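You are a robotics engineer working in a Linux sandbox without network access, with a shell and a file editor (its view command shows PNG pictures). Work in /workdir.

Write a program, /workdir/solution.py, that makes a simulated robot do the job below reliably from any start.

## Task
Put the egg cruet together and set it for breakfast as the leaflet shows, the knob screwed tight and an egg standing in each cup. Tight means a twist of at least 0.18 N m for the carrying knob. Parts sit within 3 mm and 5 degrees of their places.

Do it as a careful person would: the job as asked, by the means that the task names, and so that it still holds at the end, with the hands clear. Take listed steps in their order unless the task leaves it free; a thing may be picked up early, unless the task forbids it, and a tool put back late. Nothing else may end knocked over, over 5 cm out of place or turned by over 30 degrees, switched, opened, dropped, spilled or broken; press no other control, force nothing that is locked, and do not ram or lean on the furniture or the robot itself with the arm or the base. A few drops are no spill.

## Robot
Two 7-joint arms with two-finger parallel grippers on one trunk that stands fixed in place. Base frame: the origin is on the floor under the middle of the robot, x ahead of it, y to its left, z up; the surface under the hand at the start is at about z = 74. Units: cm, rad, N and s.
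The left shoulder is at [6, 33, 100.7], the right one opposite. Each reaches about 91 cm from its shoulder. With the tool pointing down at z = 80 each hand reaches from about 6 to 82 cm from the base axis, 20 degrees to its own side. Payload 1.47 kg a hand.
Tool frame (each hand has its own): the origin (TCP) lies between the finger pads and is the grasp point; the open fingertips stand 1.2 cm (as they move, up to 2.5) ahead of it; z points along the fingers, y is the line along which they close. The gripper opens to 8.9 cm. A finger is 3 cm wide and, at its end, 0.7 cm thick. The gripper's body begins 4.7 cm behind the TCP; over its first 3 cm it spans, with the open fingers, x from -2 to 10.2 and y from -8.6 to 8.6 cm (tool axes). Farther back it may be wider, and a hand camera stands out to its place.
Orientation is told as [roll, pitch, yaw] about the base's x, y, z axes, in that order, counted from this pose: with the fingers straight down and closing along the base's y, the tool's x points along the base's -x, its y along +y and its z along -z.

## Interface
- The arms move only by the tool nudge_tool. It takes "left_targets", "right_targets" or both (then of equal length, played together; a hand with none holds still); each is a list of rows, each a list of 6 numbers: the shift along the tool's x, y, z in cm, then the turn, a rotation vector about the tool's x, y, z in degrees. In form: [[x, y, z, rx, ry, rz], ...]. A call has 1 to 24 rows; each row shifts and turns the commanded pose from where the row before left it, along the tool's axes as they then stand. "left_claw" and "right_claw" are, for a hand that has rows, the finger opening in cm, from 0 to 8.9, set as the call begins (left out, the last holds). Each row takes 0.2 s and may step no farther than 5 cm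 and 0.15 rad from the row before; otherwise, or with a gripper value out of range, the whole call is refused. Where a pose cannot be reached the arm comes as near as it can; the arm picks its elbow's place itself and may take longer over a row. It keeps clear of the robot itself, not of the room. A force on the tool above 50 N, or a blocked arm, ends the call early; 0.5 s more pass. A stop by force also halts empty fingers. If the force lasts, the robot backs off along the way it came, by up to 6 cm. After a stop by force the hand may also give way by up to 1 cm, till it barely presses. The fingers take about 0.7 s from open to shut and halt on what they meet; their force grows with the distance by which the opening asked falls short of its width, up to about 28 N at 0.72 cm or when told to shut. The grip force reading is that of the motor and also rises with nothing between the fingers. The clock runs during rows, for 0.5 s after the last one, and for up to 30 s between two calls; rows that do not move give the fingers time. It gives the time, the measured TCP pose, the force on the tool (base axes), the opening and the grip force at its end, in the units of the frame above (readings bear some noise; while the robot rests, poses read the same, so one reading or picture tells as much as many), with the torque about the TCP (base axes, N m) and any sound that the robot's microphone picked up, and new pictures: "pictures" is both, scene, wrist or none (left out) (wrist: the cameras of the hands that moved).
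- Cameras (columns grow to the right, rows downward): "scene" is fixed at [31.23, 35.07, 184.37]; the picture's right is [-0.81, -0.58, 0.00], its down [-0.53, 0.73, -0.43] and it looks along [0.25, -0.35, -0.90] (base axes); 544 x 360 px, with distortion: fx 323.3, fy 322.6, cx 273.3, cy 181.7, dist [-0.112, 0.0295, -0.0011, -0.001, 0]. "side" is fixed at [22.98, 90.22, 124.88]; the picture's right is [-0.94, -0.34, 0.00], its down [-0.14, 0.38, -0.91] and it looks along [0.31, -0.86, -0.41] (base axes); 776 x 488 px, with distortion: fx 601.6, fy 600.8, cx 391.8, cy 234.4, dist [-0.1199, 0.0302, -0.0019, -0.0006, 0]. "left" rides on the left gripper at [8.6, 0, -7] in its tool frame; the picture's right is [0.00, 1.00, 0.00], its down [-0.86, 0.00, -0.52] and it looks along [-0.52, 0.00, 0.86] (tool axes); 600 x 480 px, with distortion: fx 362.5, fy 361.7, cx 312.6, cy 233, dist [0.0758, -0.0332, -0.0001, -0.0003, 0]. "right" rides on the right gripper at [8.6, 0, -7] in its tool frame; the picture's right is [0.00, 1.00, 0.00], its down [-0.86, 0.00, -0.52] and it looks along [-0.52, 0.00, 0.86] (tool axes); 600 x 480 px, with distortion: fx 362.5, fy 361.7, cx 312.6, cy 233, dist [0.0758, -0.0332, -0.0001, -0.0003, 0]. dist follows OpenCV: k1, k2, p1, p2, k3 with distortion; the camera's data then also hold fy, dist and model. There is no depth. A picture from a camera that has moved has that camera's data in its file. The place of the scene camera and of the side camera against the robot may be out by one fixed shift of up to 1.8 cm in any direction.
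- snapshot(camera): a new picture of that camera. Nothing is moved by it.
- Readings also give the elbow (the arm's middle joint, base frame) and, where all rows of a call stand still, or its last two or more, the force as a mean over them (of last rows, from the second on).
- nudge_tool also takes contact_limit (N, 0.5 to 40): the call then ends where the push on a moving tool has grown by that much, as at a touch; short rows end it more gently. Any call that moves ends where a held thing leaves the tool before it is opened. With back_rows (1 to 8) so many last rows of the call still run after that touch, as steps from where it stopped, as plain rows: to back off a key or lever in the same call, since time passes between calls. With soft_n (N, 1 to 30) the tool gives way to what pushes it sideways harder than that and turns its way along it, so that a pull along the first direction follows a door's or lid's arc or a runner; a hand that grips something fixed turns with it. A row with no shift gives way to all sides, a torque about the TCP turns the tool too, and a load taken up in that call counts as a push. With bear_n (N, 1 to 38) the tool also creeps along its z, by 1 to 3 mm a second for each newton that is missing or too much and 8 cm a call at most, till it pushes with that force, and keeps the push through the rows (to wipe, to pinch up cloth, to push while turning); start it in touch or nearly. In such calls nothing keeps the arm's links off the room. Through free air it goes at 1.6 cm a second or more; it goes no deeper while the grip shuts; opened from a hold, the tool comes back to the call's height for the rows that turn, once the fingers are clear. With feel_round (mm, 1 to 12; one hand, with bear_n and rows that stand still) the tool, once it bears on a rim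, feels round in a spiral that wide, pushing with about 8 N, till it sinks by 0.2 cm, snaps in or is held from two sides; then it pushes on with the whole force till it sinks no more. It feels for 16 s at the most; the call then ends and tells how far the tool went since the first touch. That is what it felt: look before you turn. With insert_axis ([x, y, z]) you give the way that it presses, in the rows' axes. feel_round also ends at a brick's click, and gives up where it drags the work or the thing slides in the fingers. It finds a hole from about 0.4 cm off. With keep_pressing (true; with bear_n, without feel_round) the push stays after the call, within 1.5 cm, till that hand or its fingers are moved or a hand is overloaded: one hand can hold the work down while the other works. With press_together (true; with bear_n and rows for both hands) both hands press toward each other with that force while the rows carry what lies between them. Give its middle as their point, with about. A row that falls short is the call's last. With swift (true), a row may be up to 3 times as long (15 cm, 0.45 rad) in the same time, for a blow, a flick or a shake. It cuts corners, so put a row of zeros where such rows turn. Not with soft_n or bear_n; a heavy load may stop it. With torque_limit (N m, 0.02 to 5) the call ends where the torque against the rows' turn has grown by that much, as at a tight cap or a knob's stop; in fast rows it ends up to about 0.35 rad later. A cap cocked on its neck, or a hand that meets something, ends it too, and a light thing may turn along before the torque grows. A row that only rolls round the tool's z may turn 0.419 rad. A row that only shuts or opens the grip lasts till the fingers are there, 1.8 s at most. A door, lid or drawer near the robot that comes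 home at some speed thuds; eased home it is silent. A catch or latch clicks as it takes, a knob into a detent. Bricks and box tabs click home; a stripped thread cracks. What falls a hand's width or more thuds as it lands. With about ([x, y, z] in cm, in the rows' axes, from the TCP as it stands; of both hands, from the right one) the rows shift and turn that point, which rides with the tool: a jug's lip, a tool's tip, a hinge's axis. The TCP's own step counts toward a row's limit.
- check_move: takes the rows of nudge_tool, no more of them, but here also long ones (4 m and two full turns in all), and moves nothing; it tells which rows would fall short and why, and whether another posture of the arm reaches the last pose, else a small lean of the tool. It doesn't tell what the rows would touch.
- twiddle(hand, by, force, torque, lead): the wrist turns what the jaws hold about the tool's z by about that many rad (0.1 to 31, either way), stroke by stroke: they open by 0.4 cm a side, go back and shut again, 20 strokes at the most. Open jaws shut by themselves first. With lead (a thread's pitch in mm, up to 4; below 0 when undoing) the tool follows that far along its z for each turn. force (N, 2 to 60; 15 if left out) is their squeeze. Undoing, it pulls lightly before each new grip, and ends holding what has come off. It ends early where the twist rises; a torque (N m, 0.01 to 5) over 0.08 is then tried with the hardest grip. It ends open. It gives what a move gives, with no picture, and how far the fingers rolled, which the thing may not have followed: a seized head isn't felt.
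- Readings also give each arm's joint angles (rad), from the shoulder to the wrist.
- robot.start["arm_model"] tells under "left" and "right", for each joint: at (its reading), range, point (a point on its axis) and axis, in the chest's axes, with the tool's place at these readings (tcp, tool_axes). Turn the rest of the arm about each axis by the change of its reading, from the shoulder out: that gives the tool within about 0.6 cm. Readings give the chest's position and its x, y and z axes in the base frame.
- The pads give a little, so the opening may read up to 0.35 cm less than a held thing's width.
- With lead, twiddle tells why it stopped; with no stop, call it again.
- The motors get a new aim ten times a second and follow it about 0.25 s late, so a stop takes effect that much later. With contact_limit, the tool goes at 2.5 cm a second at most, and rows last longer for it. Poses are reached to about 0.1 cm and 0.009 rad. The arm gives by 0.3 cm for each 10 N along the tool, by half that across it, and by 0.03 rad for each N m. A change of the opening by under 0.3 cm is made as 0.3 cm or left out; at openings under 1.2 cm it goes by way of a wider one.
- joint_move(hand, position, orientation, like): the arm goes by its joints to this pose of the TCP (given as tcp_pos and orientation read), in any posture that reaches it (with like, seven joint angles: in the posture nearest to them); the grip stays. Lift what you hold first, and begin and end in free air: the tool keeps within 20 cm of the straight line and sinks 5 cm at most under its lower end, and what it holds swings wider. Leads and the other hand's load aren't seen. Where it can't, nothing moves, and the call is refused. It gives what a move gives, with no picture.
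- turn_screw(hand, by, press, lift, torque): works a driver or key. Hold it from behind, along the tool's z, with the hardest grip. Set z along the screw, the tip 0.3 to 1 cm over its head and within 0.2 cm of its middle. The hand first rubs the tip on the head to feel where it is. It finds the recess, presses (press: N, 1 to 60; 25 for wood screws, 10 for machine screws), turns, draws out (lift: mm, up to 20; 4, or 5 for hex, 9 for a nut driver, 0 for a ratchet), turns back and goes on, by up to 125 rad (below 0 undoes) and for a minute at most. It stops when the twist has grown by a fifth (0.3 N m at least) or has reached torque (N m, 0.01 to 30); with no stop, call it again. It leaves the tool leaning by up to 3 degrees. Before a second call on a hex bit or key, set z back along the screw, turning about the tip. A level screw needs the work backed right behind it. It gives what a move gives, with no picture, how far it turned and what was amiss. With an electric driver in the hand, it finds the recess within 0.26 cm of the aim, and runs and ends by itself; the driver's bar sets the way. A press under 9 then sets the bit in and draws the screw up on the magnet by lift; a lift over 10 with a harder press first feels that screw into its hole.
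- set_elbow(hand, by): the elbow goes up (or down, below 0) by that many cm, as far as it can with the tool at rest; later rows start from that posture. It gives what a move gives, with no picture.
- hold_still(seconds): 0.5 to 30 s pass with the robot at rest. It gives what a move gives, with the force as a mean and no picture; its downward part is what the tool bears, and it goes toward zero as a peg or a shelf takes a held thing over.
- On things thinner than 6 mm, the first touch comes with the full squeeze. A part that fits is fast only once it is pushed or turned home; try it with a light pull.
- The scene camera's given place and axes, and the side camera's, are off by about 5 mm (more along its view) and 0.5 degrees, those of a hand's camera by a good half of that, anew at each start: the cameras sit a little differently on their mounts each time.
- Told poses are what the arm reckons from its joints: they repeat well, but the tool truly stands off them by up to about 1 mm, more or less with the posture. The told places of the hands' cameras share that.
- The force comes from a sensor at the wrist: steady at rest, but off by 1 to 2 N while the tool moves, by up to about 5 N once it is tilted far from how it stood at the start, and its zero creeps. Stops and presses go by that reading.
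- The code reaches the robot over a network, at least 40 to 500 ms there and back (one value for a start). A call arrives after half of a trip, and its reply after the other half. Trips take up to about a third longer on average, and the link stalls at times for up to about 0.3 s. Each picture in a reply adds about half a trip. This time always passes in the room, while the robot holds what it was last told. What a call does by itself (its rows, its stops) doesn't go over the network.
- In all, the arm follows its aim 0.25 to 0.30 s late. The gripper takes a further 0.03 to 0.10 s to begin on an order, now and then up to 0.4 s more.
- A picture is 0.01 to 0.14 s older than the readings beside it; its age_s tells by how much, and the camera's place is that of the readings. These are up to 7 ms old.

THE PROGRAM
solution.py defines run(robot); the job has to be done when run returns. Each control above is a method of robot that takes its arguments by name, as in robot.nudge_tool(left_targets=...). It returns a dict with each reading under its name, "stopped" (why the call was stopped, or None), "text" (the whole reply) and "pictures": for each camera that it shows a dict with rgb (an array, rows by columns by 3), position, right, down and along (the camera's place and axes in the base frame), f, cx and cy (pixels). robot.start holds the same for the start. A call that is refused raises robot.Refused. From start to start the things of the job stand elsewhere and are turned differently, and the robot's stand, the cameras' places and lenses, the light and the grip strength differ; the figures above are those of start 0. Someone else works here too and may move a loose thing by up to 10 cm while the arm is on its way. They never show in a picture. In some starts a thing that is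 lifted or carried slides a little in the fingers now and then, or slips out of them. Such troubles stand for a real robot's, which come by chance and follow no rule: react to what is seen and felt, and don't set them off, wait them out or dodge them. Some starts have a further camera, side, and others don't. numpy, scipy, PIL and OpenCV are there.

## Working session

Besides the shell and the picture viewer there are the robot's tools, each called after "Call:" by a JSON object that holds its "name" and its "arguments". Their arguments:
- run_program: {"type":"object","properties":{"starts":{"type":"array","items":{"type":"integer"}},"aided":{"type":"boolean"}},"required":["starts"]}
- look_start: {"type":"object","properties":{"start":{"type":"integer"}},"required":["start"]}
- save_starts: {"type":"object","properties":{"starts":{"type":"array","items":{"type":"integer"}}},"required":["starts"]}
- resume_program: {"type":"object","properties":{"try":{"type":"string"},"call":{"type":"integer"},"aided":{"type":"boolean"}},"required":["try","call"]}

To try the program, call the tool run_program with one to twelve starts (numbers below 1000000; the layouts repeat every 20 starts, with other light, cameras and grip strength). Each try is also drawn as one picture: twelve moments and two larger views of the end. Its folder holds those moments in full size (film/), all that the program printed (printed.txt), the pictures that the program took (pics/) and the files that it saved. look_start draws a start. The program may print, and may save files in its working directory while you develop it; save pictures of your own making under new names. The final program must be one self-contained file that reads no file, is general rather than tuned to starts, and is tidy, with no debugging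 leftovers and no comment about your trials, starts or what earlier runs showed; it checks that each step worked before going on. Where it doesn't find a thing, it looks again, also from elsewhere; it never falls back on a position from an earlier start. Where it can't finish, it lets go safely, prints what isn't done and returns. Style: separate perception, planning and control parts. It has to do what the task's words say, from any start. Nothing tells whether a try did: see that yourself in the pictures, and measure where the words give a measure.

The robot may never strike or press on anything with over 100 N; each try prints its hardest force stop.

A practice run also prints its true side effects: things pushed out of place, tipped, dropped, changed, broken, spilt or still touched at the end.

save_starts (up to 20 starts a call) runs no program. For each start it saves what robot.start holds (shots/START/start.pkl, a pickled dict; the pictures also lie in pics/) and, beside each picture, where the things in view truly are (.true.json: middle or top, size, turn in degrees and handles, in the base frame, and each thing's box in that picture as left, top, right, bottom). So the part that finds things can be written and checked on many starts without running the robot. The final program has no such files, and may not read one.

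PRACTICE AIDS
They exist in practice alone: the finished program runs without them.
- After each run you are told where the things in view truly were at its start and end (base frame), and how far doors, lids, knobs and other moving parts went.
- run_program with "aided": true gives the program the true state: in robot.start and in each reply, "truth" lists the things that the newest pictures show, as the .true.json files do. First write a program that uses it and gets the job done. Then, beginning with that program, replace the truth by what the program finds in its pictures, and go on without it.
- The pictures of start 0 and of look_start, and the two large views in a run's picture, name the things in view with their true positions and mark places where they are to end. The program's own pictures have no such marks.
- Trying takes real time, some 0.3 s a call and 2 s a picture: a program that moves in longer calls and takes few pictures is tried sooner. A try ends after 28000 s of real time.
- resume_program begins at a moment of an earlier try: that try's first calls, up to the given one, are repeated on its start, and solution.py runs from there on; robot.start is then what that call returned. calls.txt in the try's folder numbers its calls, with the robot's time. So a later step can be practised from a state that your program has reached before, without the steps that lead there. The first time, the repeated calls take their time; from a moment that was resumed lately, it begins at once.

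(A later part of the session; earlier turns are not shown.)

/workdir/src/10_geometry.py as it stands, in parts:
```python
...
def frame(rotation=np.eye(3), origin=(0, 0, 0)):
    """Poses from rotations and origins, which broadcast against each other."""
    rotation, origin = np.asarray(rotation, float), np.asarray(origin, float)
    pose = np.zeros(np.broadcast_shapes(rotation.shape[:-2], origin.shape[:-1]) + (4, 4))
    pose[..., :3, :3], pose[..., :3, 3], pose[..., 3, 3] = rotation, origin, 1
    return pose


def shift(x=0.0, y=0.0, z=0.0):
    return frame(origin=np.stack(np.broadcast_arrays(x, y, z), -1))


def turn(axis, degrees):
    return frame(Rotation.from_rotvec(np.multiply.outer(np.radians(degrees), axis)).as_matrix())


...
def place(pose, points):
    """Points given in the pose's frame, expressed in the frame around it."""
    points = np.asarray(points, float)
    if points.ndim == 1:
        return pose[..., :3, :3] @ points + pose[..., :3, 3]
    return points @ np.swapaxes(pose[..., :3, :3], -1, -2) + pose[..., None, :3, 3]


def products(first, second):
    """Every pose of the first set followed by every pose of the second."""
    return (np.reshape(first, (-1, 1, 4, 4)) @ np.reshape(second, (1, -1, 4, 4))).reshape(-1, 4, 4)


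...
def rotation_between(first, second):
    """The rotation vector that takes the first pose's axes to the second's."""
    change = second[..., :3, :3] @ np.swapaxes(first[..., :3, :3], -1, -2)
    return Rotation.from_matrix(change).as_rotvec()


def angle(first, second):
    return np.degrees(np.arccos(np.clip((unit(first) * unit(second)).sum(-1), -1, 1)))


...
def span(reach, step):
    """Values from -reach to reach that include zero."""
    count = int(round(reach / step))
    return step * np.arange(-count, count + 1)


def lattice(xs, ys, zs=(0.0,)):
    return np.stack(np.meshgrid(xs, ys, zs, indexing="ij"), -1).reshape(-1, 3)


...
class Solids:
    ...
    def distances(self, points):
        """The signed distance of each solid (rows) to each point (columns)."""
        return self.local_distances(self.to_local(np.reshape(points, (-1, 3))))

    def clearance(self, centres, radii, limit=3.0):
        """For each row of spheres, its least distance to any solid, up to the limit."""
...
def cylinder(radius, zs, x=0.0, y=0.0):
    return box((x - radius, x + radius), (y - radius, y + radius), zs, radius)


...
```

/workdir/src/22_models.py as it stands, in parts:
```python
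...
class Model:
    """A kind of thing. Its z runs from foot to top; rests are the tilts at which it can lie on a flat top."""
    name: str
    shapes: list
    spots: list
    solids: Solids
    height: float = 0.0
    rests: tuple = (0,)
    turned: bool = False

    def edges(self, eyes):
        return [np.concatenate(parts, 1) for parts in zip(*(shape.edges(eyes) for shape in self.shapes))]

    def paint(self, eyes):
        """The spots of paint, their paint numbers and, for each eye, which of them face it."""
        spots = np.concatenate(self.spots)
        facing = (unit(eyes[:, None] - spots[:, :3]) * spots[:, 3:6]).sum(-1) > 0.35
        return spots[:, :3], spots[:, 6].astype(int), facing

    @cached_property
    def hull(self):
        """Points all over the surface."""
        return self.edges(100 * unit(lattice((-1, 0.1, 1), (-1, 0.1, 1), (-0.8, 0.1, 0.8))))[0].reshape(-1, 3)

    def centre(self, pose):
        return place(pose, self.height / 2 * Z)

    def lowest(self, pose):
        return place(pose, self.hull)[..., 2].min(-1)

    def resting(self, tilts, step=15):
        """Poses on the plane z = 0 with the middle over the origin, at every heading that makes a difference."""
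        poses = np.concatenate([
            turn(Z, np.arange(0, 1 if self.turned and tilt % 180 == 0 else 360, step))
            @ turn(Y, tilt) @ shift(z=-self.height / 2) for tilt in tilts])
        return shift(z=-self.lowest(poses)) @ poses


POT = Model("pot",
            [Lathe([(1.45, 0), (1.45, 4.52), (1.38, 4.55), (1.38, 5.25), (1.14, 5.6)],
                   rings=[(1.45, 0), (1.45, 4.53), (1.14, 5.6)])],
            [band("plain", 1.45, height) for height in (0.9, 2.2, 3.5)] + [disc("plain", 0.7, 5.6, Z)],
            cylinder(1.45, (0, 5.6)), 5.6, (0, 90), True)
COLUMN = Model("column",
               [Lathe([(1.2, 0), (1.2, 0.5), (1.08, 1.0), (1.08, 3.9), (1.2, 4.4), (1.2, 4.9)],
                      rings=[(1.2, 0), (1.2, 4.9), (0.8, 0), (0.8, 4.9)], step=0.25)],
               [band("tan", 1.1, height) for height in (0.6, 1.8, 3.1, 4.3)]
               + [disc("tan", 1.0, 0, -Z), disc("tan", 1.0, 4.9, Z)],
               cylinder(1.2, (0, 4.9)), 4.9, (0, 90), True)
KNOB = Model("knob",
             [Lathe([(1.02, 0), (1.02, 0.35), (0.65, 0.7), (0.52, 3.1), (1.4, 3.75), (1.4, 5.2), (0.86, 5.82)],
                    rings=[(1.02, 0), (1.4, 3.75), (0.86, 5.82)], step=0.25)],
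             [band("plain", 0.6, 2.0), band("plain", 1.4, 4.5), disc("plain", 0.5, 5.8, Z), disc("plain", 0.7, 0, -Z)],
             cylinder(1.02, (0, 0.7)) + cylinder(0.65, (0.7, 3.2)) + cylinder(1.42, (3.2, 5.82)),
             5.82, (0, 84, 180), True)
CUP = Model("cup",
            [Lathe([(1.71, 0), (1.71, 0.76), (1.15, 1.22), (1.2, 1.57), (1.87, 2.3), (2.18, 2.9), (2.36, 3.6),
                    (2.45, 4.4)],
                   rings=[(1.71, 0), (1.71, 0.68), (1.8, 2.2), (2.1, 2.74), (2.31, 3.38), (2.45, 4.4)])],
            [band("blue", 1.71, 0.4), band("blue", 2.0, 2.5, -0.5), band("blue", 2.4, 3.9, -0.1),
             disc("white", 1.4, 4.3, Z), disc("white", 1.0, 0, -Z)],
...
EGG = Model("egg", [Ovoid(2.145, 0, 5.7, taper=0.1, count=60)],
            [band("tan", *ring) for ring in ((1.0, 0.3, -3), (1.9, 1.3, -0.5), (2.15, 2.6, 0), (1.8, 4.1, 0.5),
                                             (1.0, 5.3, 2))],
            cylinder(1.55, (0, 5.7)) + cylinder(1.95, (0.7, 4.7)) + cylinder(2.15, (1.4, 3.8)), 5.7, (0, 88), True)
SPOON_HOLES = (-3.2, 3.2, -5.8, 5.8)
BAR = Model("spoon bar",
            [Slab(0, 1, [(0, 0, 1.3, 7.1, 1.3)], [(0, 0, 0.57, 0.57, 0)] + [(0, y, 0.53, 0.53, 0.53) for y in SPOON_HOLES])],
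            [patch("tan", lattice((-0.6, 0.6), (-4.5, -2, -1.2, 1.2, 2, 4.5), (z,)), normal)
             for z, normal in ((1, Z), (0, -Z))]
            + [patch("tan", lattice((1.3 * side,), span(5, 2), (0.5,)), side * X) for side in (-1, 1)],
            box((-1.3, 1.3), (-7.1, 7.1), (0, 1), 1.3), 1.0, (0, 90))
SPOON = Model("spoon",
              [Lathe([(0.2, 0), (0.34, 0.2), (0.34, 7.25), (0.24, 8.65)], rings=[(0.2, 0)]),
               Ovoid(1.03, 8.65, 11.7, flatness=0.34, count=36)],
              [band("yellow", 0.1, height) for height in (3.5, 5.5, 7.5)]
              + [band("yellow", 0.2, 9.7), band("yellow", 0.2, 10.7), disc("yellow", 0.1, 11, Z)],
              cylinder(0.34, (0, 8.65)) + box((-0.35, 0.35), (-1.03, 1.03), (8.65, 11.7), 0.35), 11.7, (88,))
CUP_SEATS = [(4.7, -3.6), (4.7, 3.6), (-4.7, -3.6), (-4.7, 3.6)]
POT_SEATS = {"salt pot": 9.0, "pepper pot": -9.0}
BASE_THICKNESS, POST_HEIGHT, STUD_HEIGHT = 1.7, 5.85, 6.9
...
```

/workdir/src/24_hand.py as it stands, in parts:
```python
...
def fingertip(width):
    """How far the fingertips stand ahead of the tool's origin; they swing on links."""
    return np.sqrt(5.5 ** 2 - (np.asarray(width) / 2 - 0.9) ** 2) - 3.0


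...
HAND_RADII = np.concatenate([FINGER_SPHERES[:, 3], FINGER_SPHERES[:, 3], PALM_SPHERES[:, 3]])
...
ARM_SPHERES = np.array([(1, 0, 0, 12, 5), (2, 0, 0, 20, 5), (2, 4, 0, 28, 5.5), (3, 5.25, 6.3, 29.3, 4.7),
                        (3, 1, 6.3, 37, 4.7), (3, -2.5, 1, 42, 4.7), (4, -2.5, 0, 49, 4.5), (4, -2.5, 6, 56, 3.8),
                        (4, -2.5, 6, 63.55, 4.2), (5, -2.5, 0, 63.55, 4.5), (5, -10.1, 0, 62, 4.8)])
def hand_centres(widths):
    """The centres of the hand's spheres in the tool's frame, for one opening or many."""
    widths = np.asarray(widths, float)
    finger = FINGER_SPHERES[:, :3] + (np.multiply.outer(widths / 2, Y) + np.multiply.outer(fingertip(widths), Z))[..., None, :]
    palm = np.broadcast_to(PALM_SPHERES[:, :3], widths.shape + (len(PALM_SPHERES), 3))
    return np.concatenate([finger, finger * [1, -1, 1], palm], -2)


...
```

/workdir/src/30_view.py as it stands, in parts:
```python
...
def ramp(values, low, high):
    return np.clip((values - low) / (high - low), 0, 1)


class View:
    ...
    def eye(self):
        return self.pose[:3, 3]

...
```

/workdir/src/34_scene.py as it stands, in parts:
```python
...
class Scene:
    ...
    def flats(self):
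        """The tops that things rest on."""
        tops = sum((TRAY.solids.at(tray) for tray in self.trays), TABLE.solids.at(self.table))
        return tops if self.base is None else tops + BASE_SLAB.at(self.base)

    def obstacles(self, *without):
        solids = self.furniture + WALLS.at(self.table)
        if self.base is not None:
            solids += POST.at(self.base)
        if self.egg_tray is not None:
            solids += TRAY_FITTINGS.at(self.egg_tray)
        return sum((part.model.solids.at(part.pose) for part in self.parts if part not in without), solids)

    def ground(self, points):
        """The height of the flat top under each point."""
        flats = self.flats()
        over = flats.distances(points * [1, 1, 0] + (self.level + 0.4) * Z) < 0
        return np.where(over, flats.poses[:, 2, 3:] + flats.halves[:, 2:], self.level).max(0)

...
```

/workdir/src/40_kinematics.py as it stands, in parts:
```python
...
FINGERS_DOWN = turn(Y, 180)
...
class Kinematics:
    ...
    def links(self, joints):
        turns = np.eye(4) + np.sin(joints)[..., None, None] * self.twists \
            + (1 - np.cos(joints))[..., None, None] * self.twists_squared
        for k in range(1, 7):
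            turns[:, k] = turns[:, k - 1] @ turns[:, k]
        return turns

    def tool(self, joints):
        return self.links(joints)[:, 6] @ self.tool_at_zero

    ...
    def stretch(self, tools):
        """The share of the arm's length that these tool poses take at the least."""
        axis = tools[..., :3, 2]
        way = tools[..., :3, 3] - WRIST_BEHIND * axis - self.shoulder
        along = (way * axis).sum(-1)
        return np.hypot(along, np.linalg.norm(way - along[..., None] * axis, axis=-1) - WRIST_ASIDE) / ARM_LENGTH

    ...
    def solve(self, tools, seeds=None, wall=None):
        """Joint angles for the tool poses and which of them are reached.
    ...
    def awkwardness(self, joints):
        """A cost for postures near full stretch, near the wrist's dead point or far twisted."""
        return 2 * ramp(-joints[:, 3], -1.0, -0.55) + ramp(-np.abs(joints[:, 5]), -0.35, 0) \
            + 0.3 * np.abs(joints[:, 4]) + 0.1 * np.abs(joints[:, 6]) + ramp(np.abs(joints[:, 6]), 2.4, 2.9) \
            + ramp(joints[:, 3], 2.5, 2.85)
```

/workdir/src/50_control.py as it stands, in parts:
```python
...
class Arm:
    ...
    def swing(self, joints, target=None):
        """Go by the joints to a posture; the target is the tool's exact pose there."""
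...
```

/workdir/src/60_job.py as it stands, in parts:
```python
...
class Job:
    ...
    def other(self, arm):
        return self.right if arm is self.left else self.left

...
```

View /workdir/tmp/a.png

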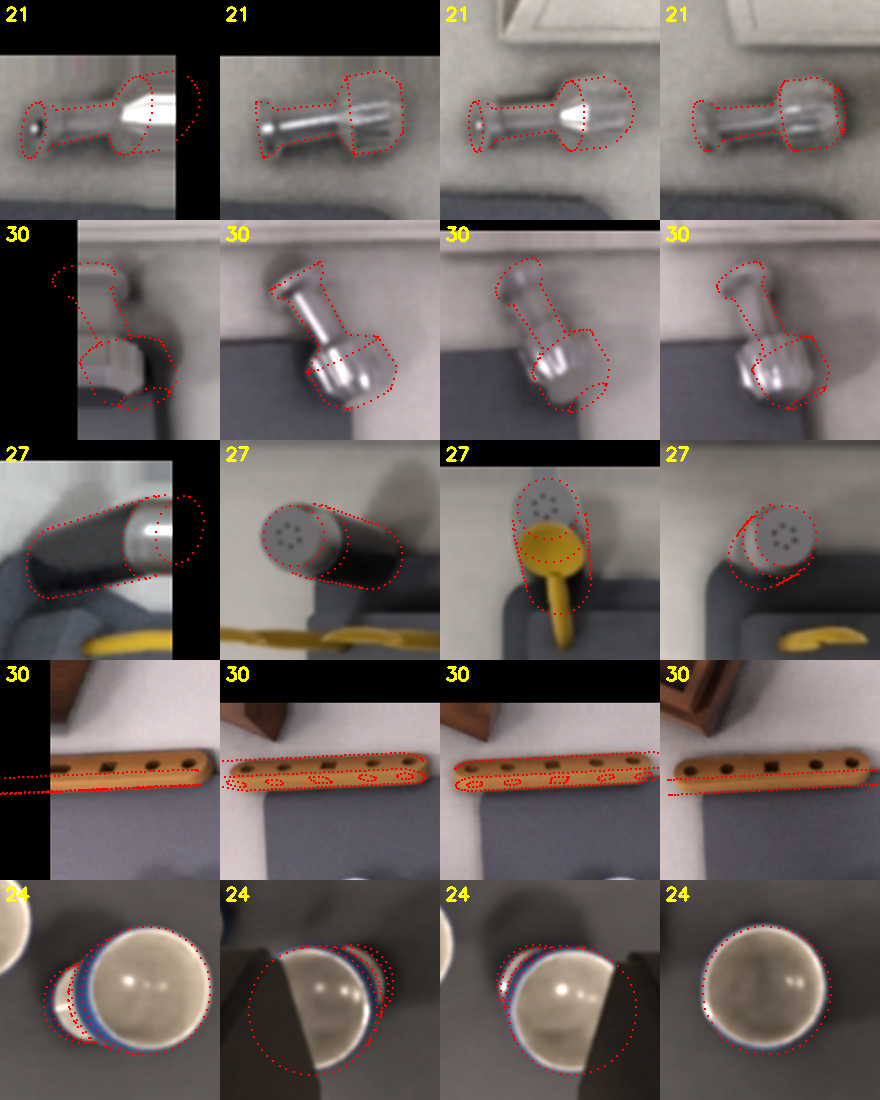

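```bash
cd /workdir; python - <<'E'
p='src/22_models.py'; s=open(p).read()
s=s.replace('''    """A kind of thing. Its z runs from foot to top; rests are the tilts at which it can lie on a flat top."""''',
'''    """A kind of thing. Its z runs from foot to top; rests are the tilts at which it is likely to lie.

    A turned thing looks the same all round its z; a reversible one is the same upside down.
    """''')
s=s.replace('''    turned: bool = False

''','''    turned: bool = False
    reversible: bool = False

''')
s=s.replace('''    def resting(self''','''    @cached_property
    def twins(self):
        """The changes of pose that leave it as it is."""
        spins = turn(Z, np.arange(0, 360, 15 if self.turned else 180))
        return products([np.eye(4), shift(z=self.height) @ turn(Y, 180)][:1 + self.reversible], spins)

    def aligned(self, pose, like):
        """The pose that means the same as the given one and is most like the other."""
        pose = max(pose @ self.twins, key=lambda twin: (twin[:3, :3] * like[:3, :3]).sum())
        return frame((swing(like[:3, 2], pose[:3, 2]) @ like)[:3, :3], pose[:3, 3]) if self.turned else pose

    def deviation(self, pose, wanted):
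        """How far it is from the wanted pose, in cm and in degrees."""
        pose = self.aligned(pose, wanted)
        return (np.linalg.norm(self.centre(pose) - self.centre(wanted)),
                np.degrees(np.linalg.norm(rotation_between(pose, wanted))))

    def resting(self''')
s=s.replace("cylinder(1.2, (0, 4.9)), 4.9, (0, 90), True)","cylinder(1.2, (0, 4.9)), 4.9, (0, 90), True, True)")
s=s.replace("1.3), 1.0, (0, 90))","1.3), 1.0, (0, 35, 90), reversible=True)")
open(p,'w').write(s)
E
cat > src/26_leaflet.py <<'E'
@dataclass(eq=False)
class Place:
    """Where a part belongs on the base, and how far it goes down from where it first engages."""
    name: str
    model: Model
    pose: np.ndarray
    depth: float


SEAT_DEPTH, POT_DEPTH, SPOON_DEPTH, EGG_HEIGHT = 0.6, 0.6, 1.2, 2.0
BAR_TOP = COLUMN.height + BAR.height
PLACES = ([Place("column", COLUMN, shift(), STUD_HEIGHT),
           Place("spoon bar", BAR, shift(z=COLUMN.height), STUD_HEIGHT - COLUMN.height),
           Place("knob", KNOB, shift(z=BAR_TOP), STUD_HEIGHT - BAR_TOP)]
          + [Place(f"cup {k + 1}", CUP, shift(x, y, -SEAT_DEPTH), SEAT_DEPTH) for k, (x, y) in enumerate(CUP_SEATS)]
          + [Place(f"egg {k + 1}", EGG, shift(x, y, EGG_HEIGHT - SEAT_DEPTH), CUP.height - EGG_HEIGHT)
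             for k, (x, y) in enumerate(CUP_SEATS)]
          + [Place(name, POT, shift(0, y, -POT_DEPTH), POT_DEPTH) for name, y in POT_SEATS.items()]
          + [Place(f"spoon {k + 1}", SPOON, shift(0, y, -SPOON_DEPTH), BAR_TOP + SPOON_DEPTH)
             for k, y in enumerate(SPOON_HOLES)])


E
cat > src/44_grips.py <<'E'
@dataclass
class Grip:
    """A way to hold a thing: the tool's pose in the thing's frame. An exact grip will do for the final placing."""
    tool: np.ndarray
    width: float
    cost: float
    exact: bool


def pad_spots(width, spots):
    """The tool's poses, with their costs, that bring spots of the pads (x, inset from the tip) to the origin."""
    return [(FINGERS_DOWN @ shift(x=-x, z=inset - fingertip(width)), cost) for x, inset, cost in spots]


def crosswise(height, width, spots, steepest=45, spin=0, cost=0.0, pitches=span(135, 15)):
    """Grips that close square to the thing's z, at that height; those pitched up to steepest are exact."""
    return [Grip(shift(z=height) @ turn(Z, spin) @ turn(Y, pitch) @ spot, width, cost + extra, abs(pitch) <= steepest)
            for pitch in pitches for spot, extra in pad_spots(width, spots)]


def endwise(model, inset):
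    """Grips on the two ends, which serve only to fetch a lying thing."""
    return [Grip(shift(z=model.height / 2) @ turn(X, side) @ spot, model.height, extra, False)
            for side in (-90, 90) for spot, extra in pad_spots(model.height, [(0, inset, 1.5), (0, 0.3, 2.5)])]


DEEP, SHALLOW, CORNERS = [(0, 1.5, 0)], [(0, 0.7, 0.4)], [(-0.7, 0.6, 0.9), (0.7, 0.6, 0.9)]
GRIPS = {
    COLUMN: crosswise(4.6, 2.4, DEEP + SHALLOW + CORNERS, 30) + endwise(COLUMN, 0.7),
    BAR: crosswise(0.5, 2.6, [(0, 0.25, 0)], pitches=(0,))
    + crosswise(0.5, 2.6, [(-1.0, 0.15, 1.5), (1.0, 0.15, 1.5)], pitches=span(30, 10))
    + [Grip(shift(y=y, z=0.5) @ spot, 2.6, cost, False) for y in (-4.5, 4.5) for spot, cost in pad_spots(2.6, [(0, 0.25, 1)])],
    KNOB: crosswise(4.45, 2.8, [(0, 1.0, 0)], 0) + crosswise(4.45, 2.8, [(0, 0.5, 0.5)] + CORNERS, -1) + endwise(KNOB, 0.6),
    CUP: crosswise(4.25, 4.9, DEEP + SHALLOW + CORNERS) + crosswise(0.4, 3.4, SHALLOW, -1, cost=1.5)
    + endwise(CUP, 1.2),
    EGG: crosswise(2.6, 4.3, [(0, 1.0, 0), (0, 0.5, 0.5)] + CORNERS) + endwise(EGG, 1.0),
    POT: crosswise(3.7, 2.9, DEEP + SHALLOW + CORNERS) + endwise(POT, 0.7),
    SPOON: crosswise(10.2, 0.7, [(0, 1.3, 0), (-0.5, 1.3, 0.2), (0.5, 1.3, 0.2)], 30, 90, pitches=span(45, 15))
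    + crosswise(6.3, 0.7, [(0, 0.12, 2), (-1.1, 0.12, 2.5), (1.1, 0.12, 2.5)], -1),
}
for grip in GRIPS[BAR]:
    grip.tool = shift(*grip.tool[:3, 3] * [0, 1, 0]) @ turn(Z, 90) @ shift(*grip.tool[:3, 3] * [0, -1, 0]) @ grip.tool


E
cat > src/46_transfers.py <<'E'
BACK_OFF, LEAST_PLAY, TRANSFER_COST = 6.0, 0.7, 5.0


@dataclass(eq=False)
class Station:
    """A pose that a part is taken from or brought to; it goes down the last depth inside a seat or a hole."""
    pose: np.ndarray
    depth: float = 0.0
    place: Place = None

    @property
    def rise(self):
        return max(self.depth + 2.5, 5.0)


@dataclass
class Reach:
    """How a hand gets to a station: its pose and joints there and the gap that it leaves round it."""
    cost: float
    tool: np.ndarray
    joints: np.ndarray
    gap: float


@dataclass
class Transfer:
    """One move of a part by one hand."""
    body: Kinematics
    grip: Grip
    source: Station
    pick: Reach
    target: Station
    put: Reach

    @property
    def cost(self):
        return TRANSFER_COST + self.grip.cost + self.pick.cost + self.put.cost


class Planner:
    """Finds a string of transfers, with stops in between to change grip or hand, that brings a part to a goal."""

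    def __init__(self, scene, bodies, part, ignored=()):
        self.scene, self.bodies, self.model = scene, bodies, part.model
        self.flats, self.obstacles = scene.flats(), scene.obstacles(part, *ignored)
        self.grips = GRIPS[part.model]
        self.known = {}

    def hand_gaps(self, tools, widths, rise):
        """The hand's least gap to other things on its way in and out, and its gap to the tops."""
        spheres = place(tools, hand_centres(widths))
        floor = self.flats.clearance(spheres, HAND_RADII)
        gaps = np.where(floor > 0.08, 1.5, 0)
        for back, up in ((0, 0), (1.5, 0), (3.5, 0), (BACK_OFF, 0), (0, 1.5), (0, 3), (0, 0.7 * rise), (0, rise)):
            open_ = gaps > 0.1
            moved_ = spheres[open_] + (up * Z - back * tools[open_, :3, 2])[:, None]
            gaps[open_] = np.minimum(gaps[open_], self.obstacles.clearance(moved_, HAND_RADII, 1.5))
        return gaps, floor

    def arm_costs(self, body, tools, rise):
        """Postures for the tool poses, with a cost that is infinite where the arm can't work there."""
        joints, fine = body.solve(tools, wall=self.scene.wall)
        costs = body.awkwardness(joints)
        for ends in (tools, tools @ shift(z=-BACK_OFF), shift(z=rise) @ tools):
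            postures, reached = body.solve(ends, joints)
            gaps = (self.flats + self.obstacles).clearance(body.spheres(body.links(postures)), ARM_SPHERES[:, 4])
            fine &= reached & (gaps > 1.0) & (np.abs(postures - joints).max(1) < 0.9)
            costs = np.maximum(costs, body.awkwardness(postures) + ramp(-gaps, -3, -1))
        return joints, np.where(fine, costs, np.inf)

    def reaches(self, station):
        """The best reach at the station for each arm and grip that have one."""
        if station in self.known:
            return self.known[station]
        usable = [k for k, grip in enumerate(self.grips) if grip.exact or station.place is None]
        numbers = np.tile(usable, len(self.model.twins))
        tools = products(station.pose @ self.model.twins, [self.grips[k].tool for k in usable])
        tilts, slopes = angle(tools[:, :3, 2], -Z), np.abs(tools[:, 2, 1])
        keep = (tilts < 80) & (slopes < 0.62)
        numbers, tools, costs = numbers[keep], tools[keep], (0.6 * (tilts / 45) ** 2 + 3 * slopes)[keep]
        widths = np.array([self.grips[k].width + LEAST_PLAY for k in numbers])
        gaps, floor = self.hand_gaps(tools, widths, station.rise)
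        costs += 4 * ramp(-gaps, -1.2, -0.1) ** 2 + ramp(-floor, -0.35, -0.08)
        best = self.known[station] = {}
        for body in self.bodies:
            rows = np.flatnonzero((gaps > 0.1) & (body.stretch(tools) < 1))
            joints, extras = self.arm_costs(body, tools[rows], station.rise) if len(rows) else ((), ())
            for row, posture, extra in zip(rows, joints, extras):
                key, cost = (body, numbers[row]), costs[row] + extra
                if cost < (best[key].cost if key in best else np.inf):
                    best[key] = Reach(cost, tools[row], posture, gaps[row])
        return best

    def transfer(self, source, target):
        """The best single move between two stations, as a list that is empty if there is none."""
        picks = self.reaches(source)
        puts = self.reaches(target) if picks else {}
        options = [Transfer(key[0], self.grips[key[1]], source, picks[key], target, puts[key])
                   for key in picks if key in puts]
        return sorted(options, key=lambda option: option.cost)[:1]

    def free_spots(self):
        """Level, roomy spots before the base: toward the left, in the middle and toward the right."""
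        middle = self.scene.base[:3, 3]
        spots = middle + lattice(np.arange(-27, 9, 1.5), span(39, 1.5))
        spots[:, 2] = self.scene.ground(spots)
        level = np.all([self.scene.ground(spots + 4.5 * way) == spots[:, 2] for way in turn(Z, span(180, 45))[:, :3, 0]], 0)
        spots = spots[level & (spots[:, 2] < middle[2] - 0.3)]
        room = np.minimum(self.obstacles.distances(spots + 1.5 * Z).min(0), 9)
        return [spots[(room - 0.15 * np.linalg.norm(spots - (middle[0] - 15, y, middle[2]), axis=1)).argmax()]
                for y in (middle[1] + 14, middle[1] / 2, middle[1] - 14)]

    def stops(self):
        """Stations where the part can wait: those where it stands, and those where it lies."""
        spots = [shift(*spot) for spot in self.free_spots()]
        if self.model in (EGG, SPOON):
            standing = [station for station in self.scene.holders(self.model)
                        if self.scene.vacant(self.model, station.pose, self.obstacles)]
        else:
            standing = [Station(spot) for spot in spots] if self.model.turned else []
        lying = self.model.resting(self.model.rests[1:2] if self.model.turned else self.model.rests[:1], 45)
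        return standing, [Station(pose) for pose in products(spots, lying)]

    def plan(self, source, goal):
        """The cheapest string of transfers that is found, or an empty one."""
        def total(string):
            return sum(step.cost for step in string) if string else np.inf

        best, (standing, lying) = self.transfer(source, goal), self.stops()
        for stops in ([[stop] for stop in standing], [[stop] for stop in lying],
                      [[first, second] for first in lying + standing for second in standing]):
            if stops and total(best) > (len(stops[0]) + 1) * (TRANSFER_COST + 2.5):
                for between_ in stops:
                    string = []
                    for leg in zip([source] + between_, between_ + [goal]):
                        string = (step := self.transfer(*leg)) and string + step
                        if not string:
                            break
                    best = min(best, string, key=total)
        return best


E
```

```text
(no output)
```

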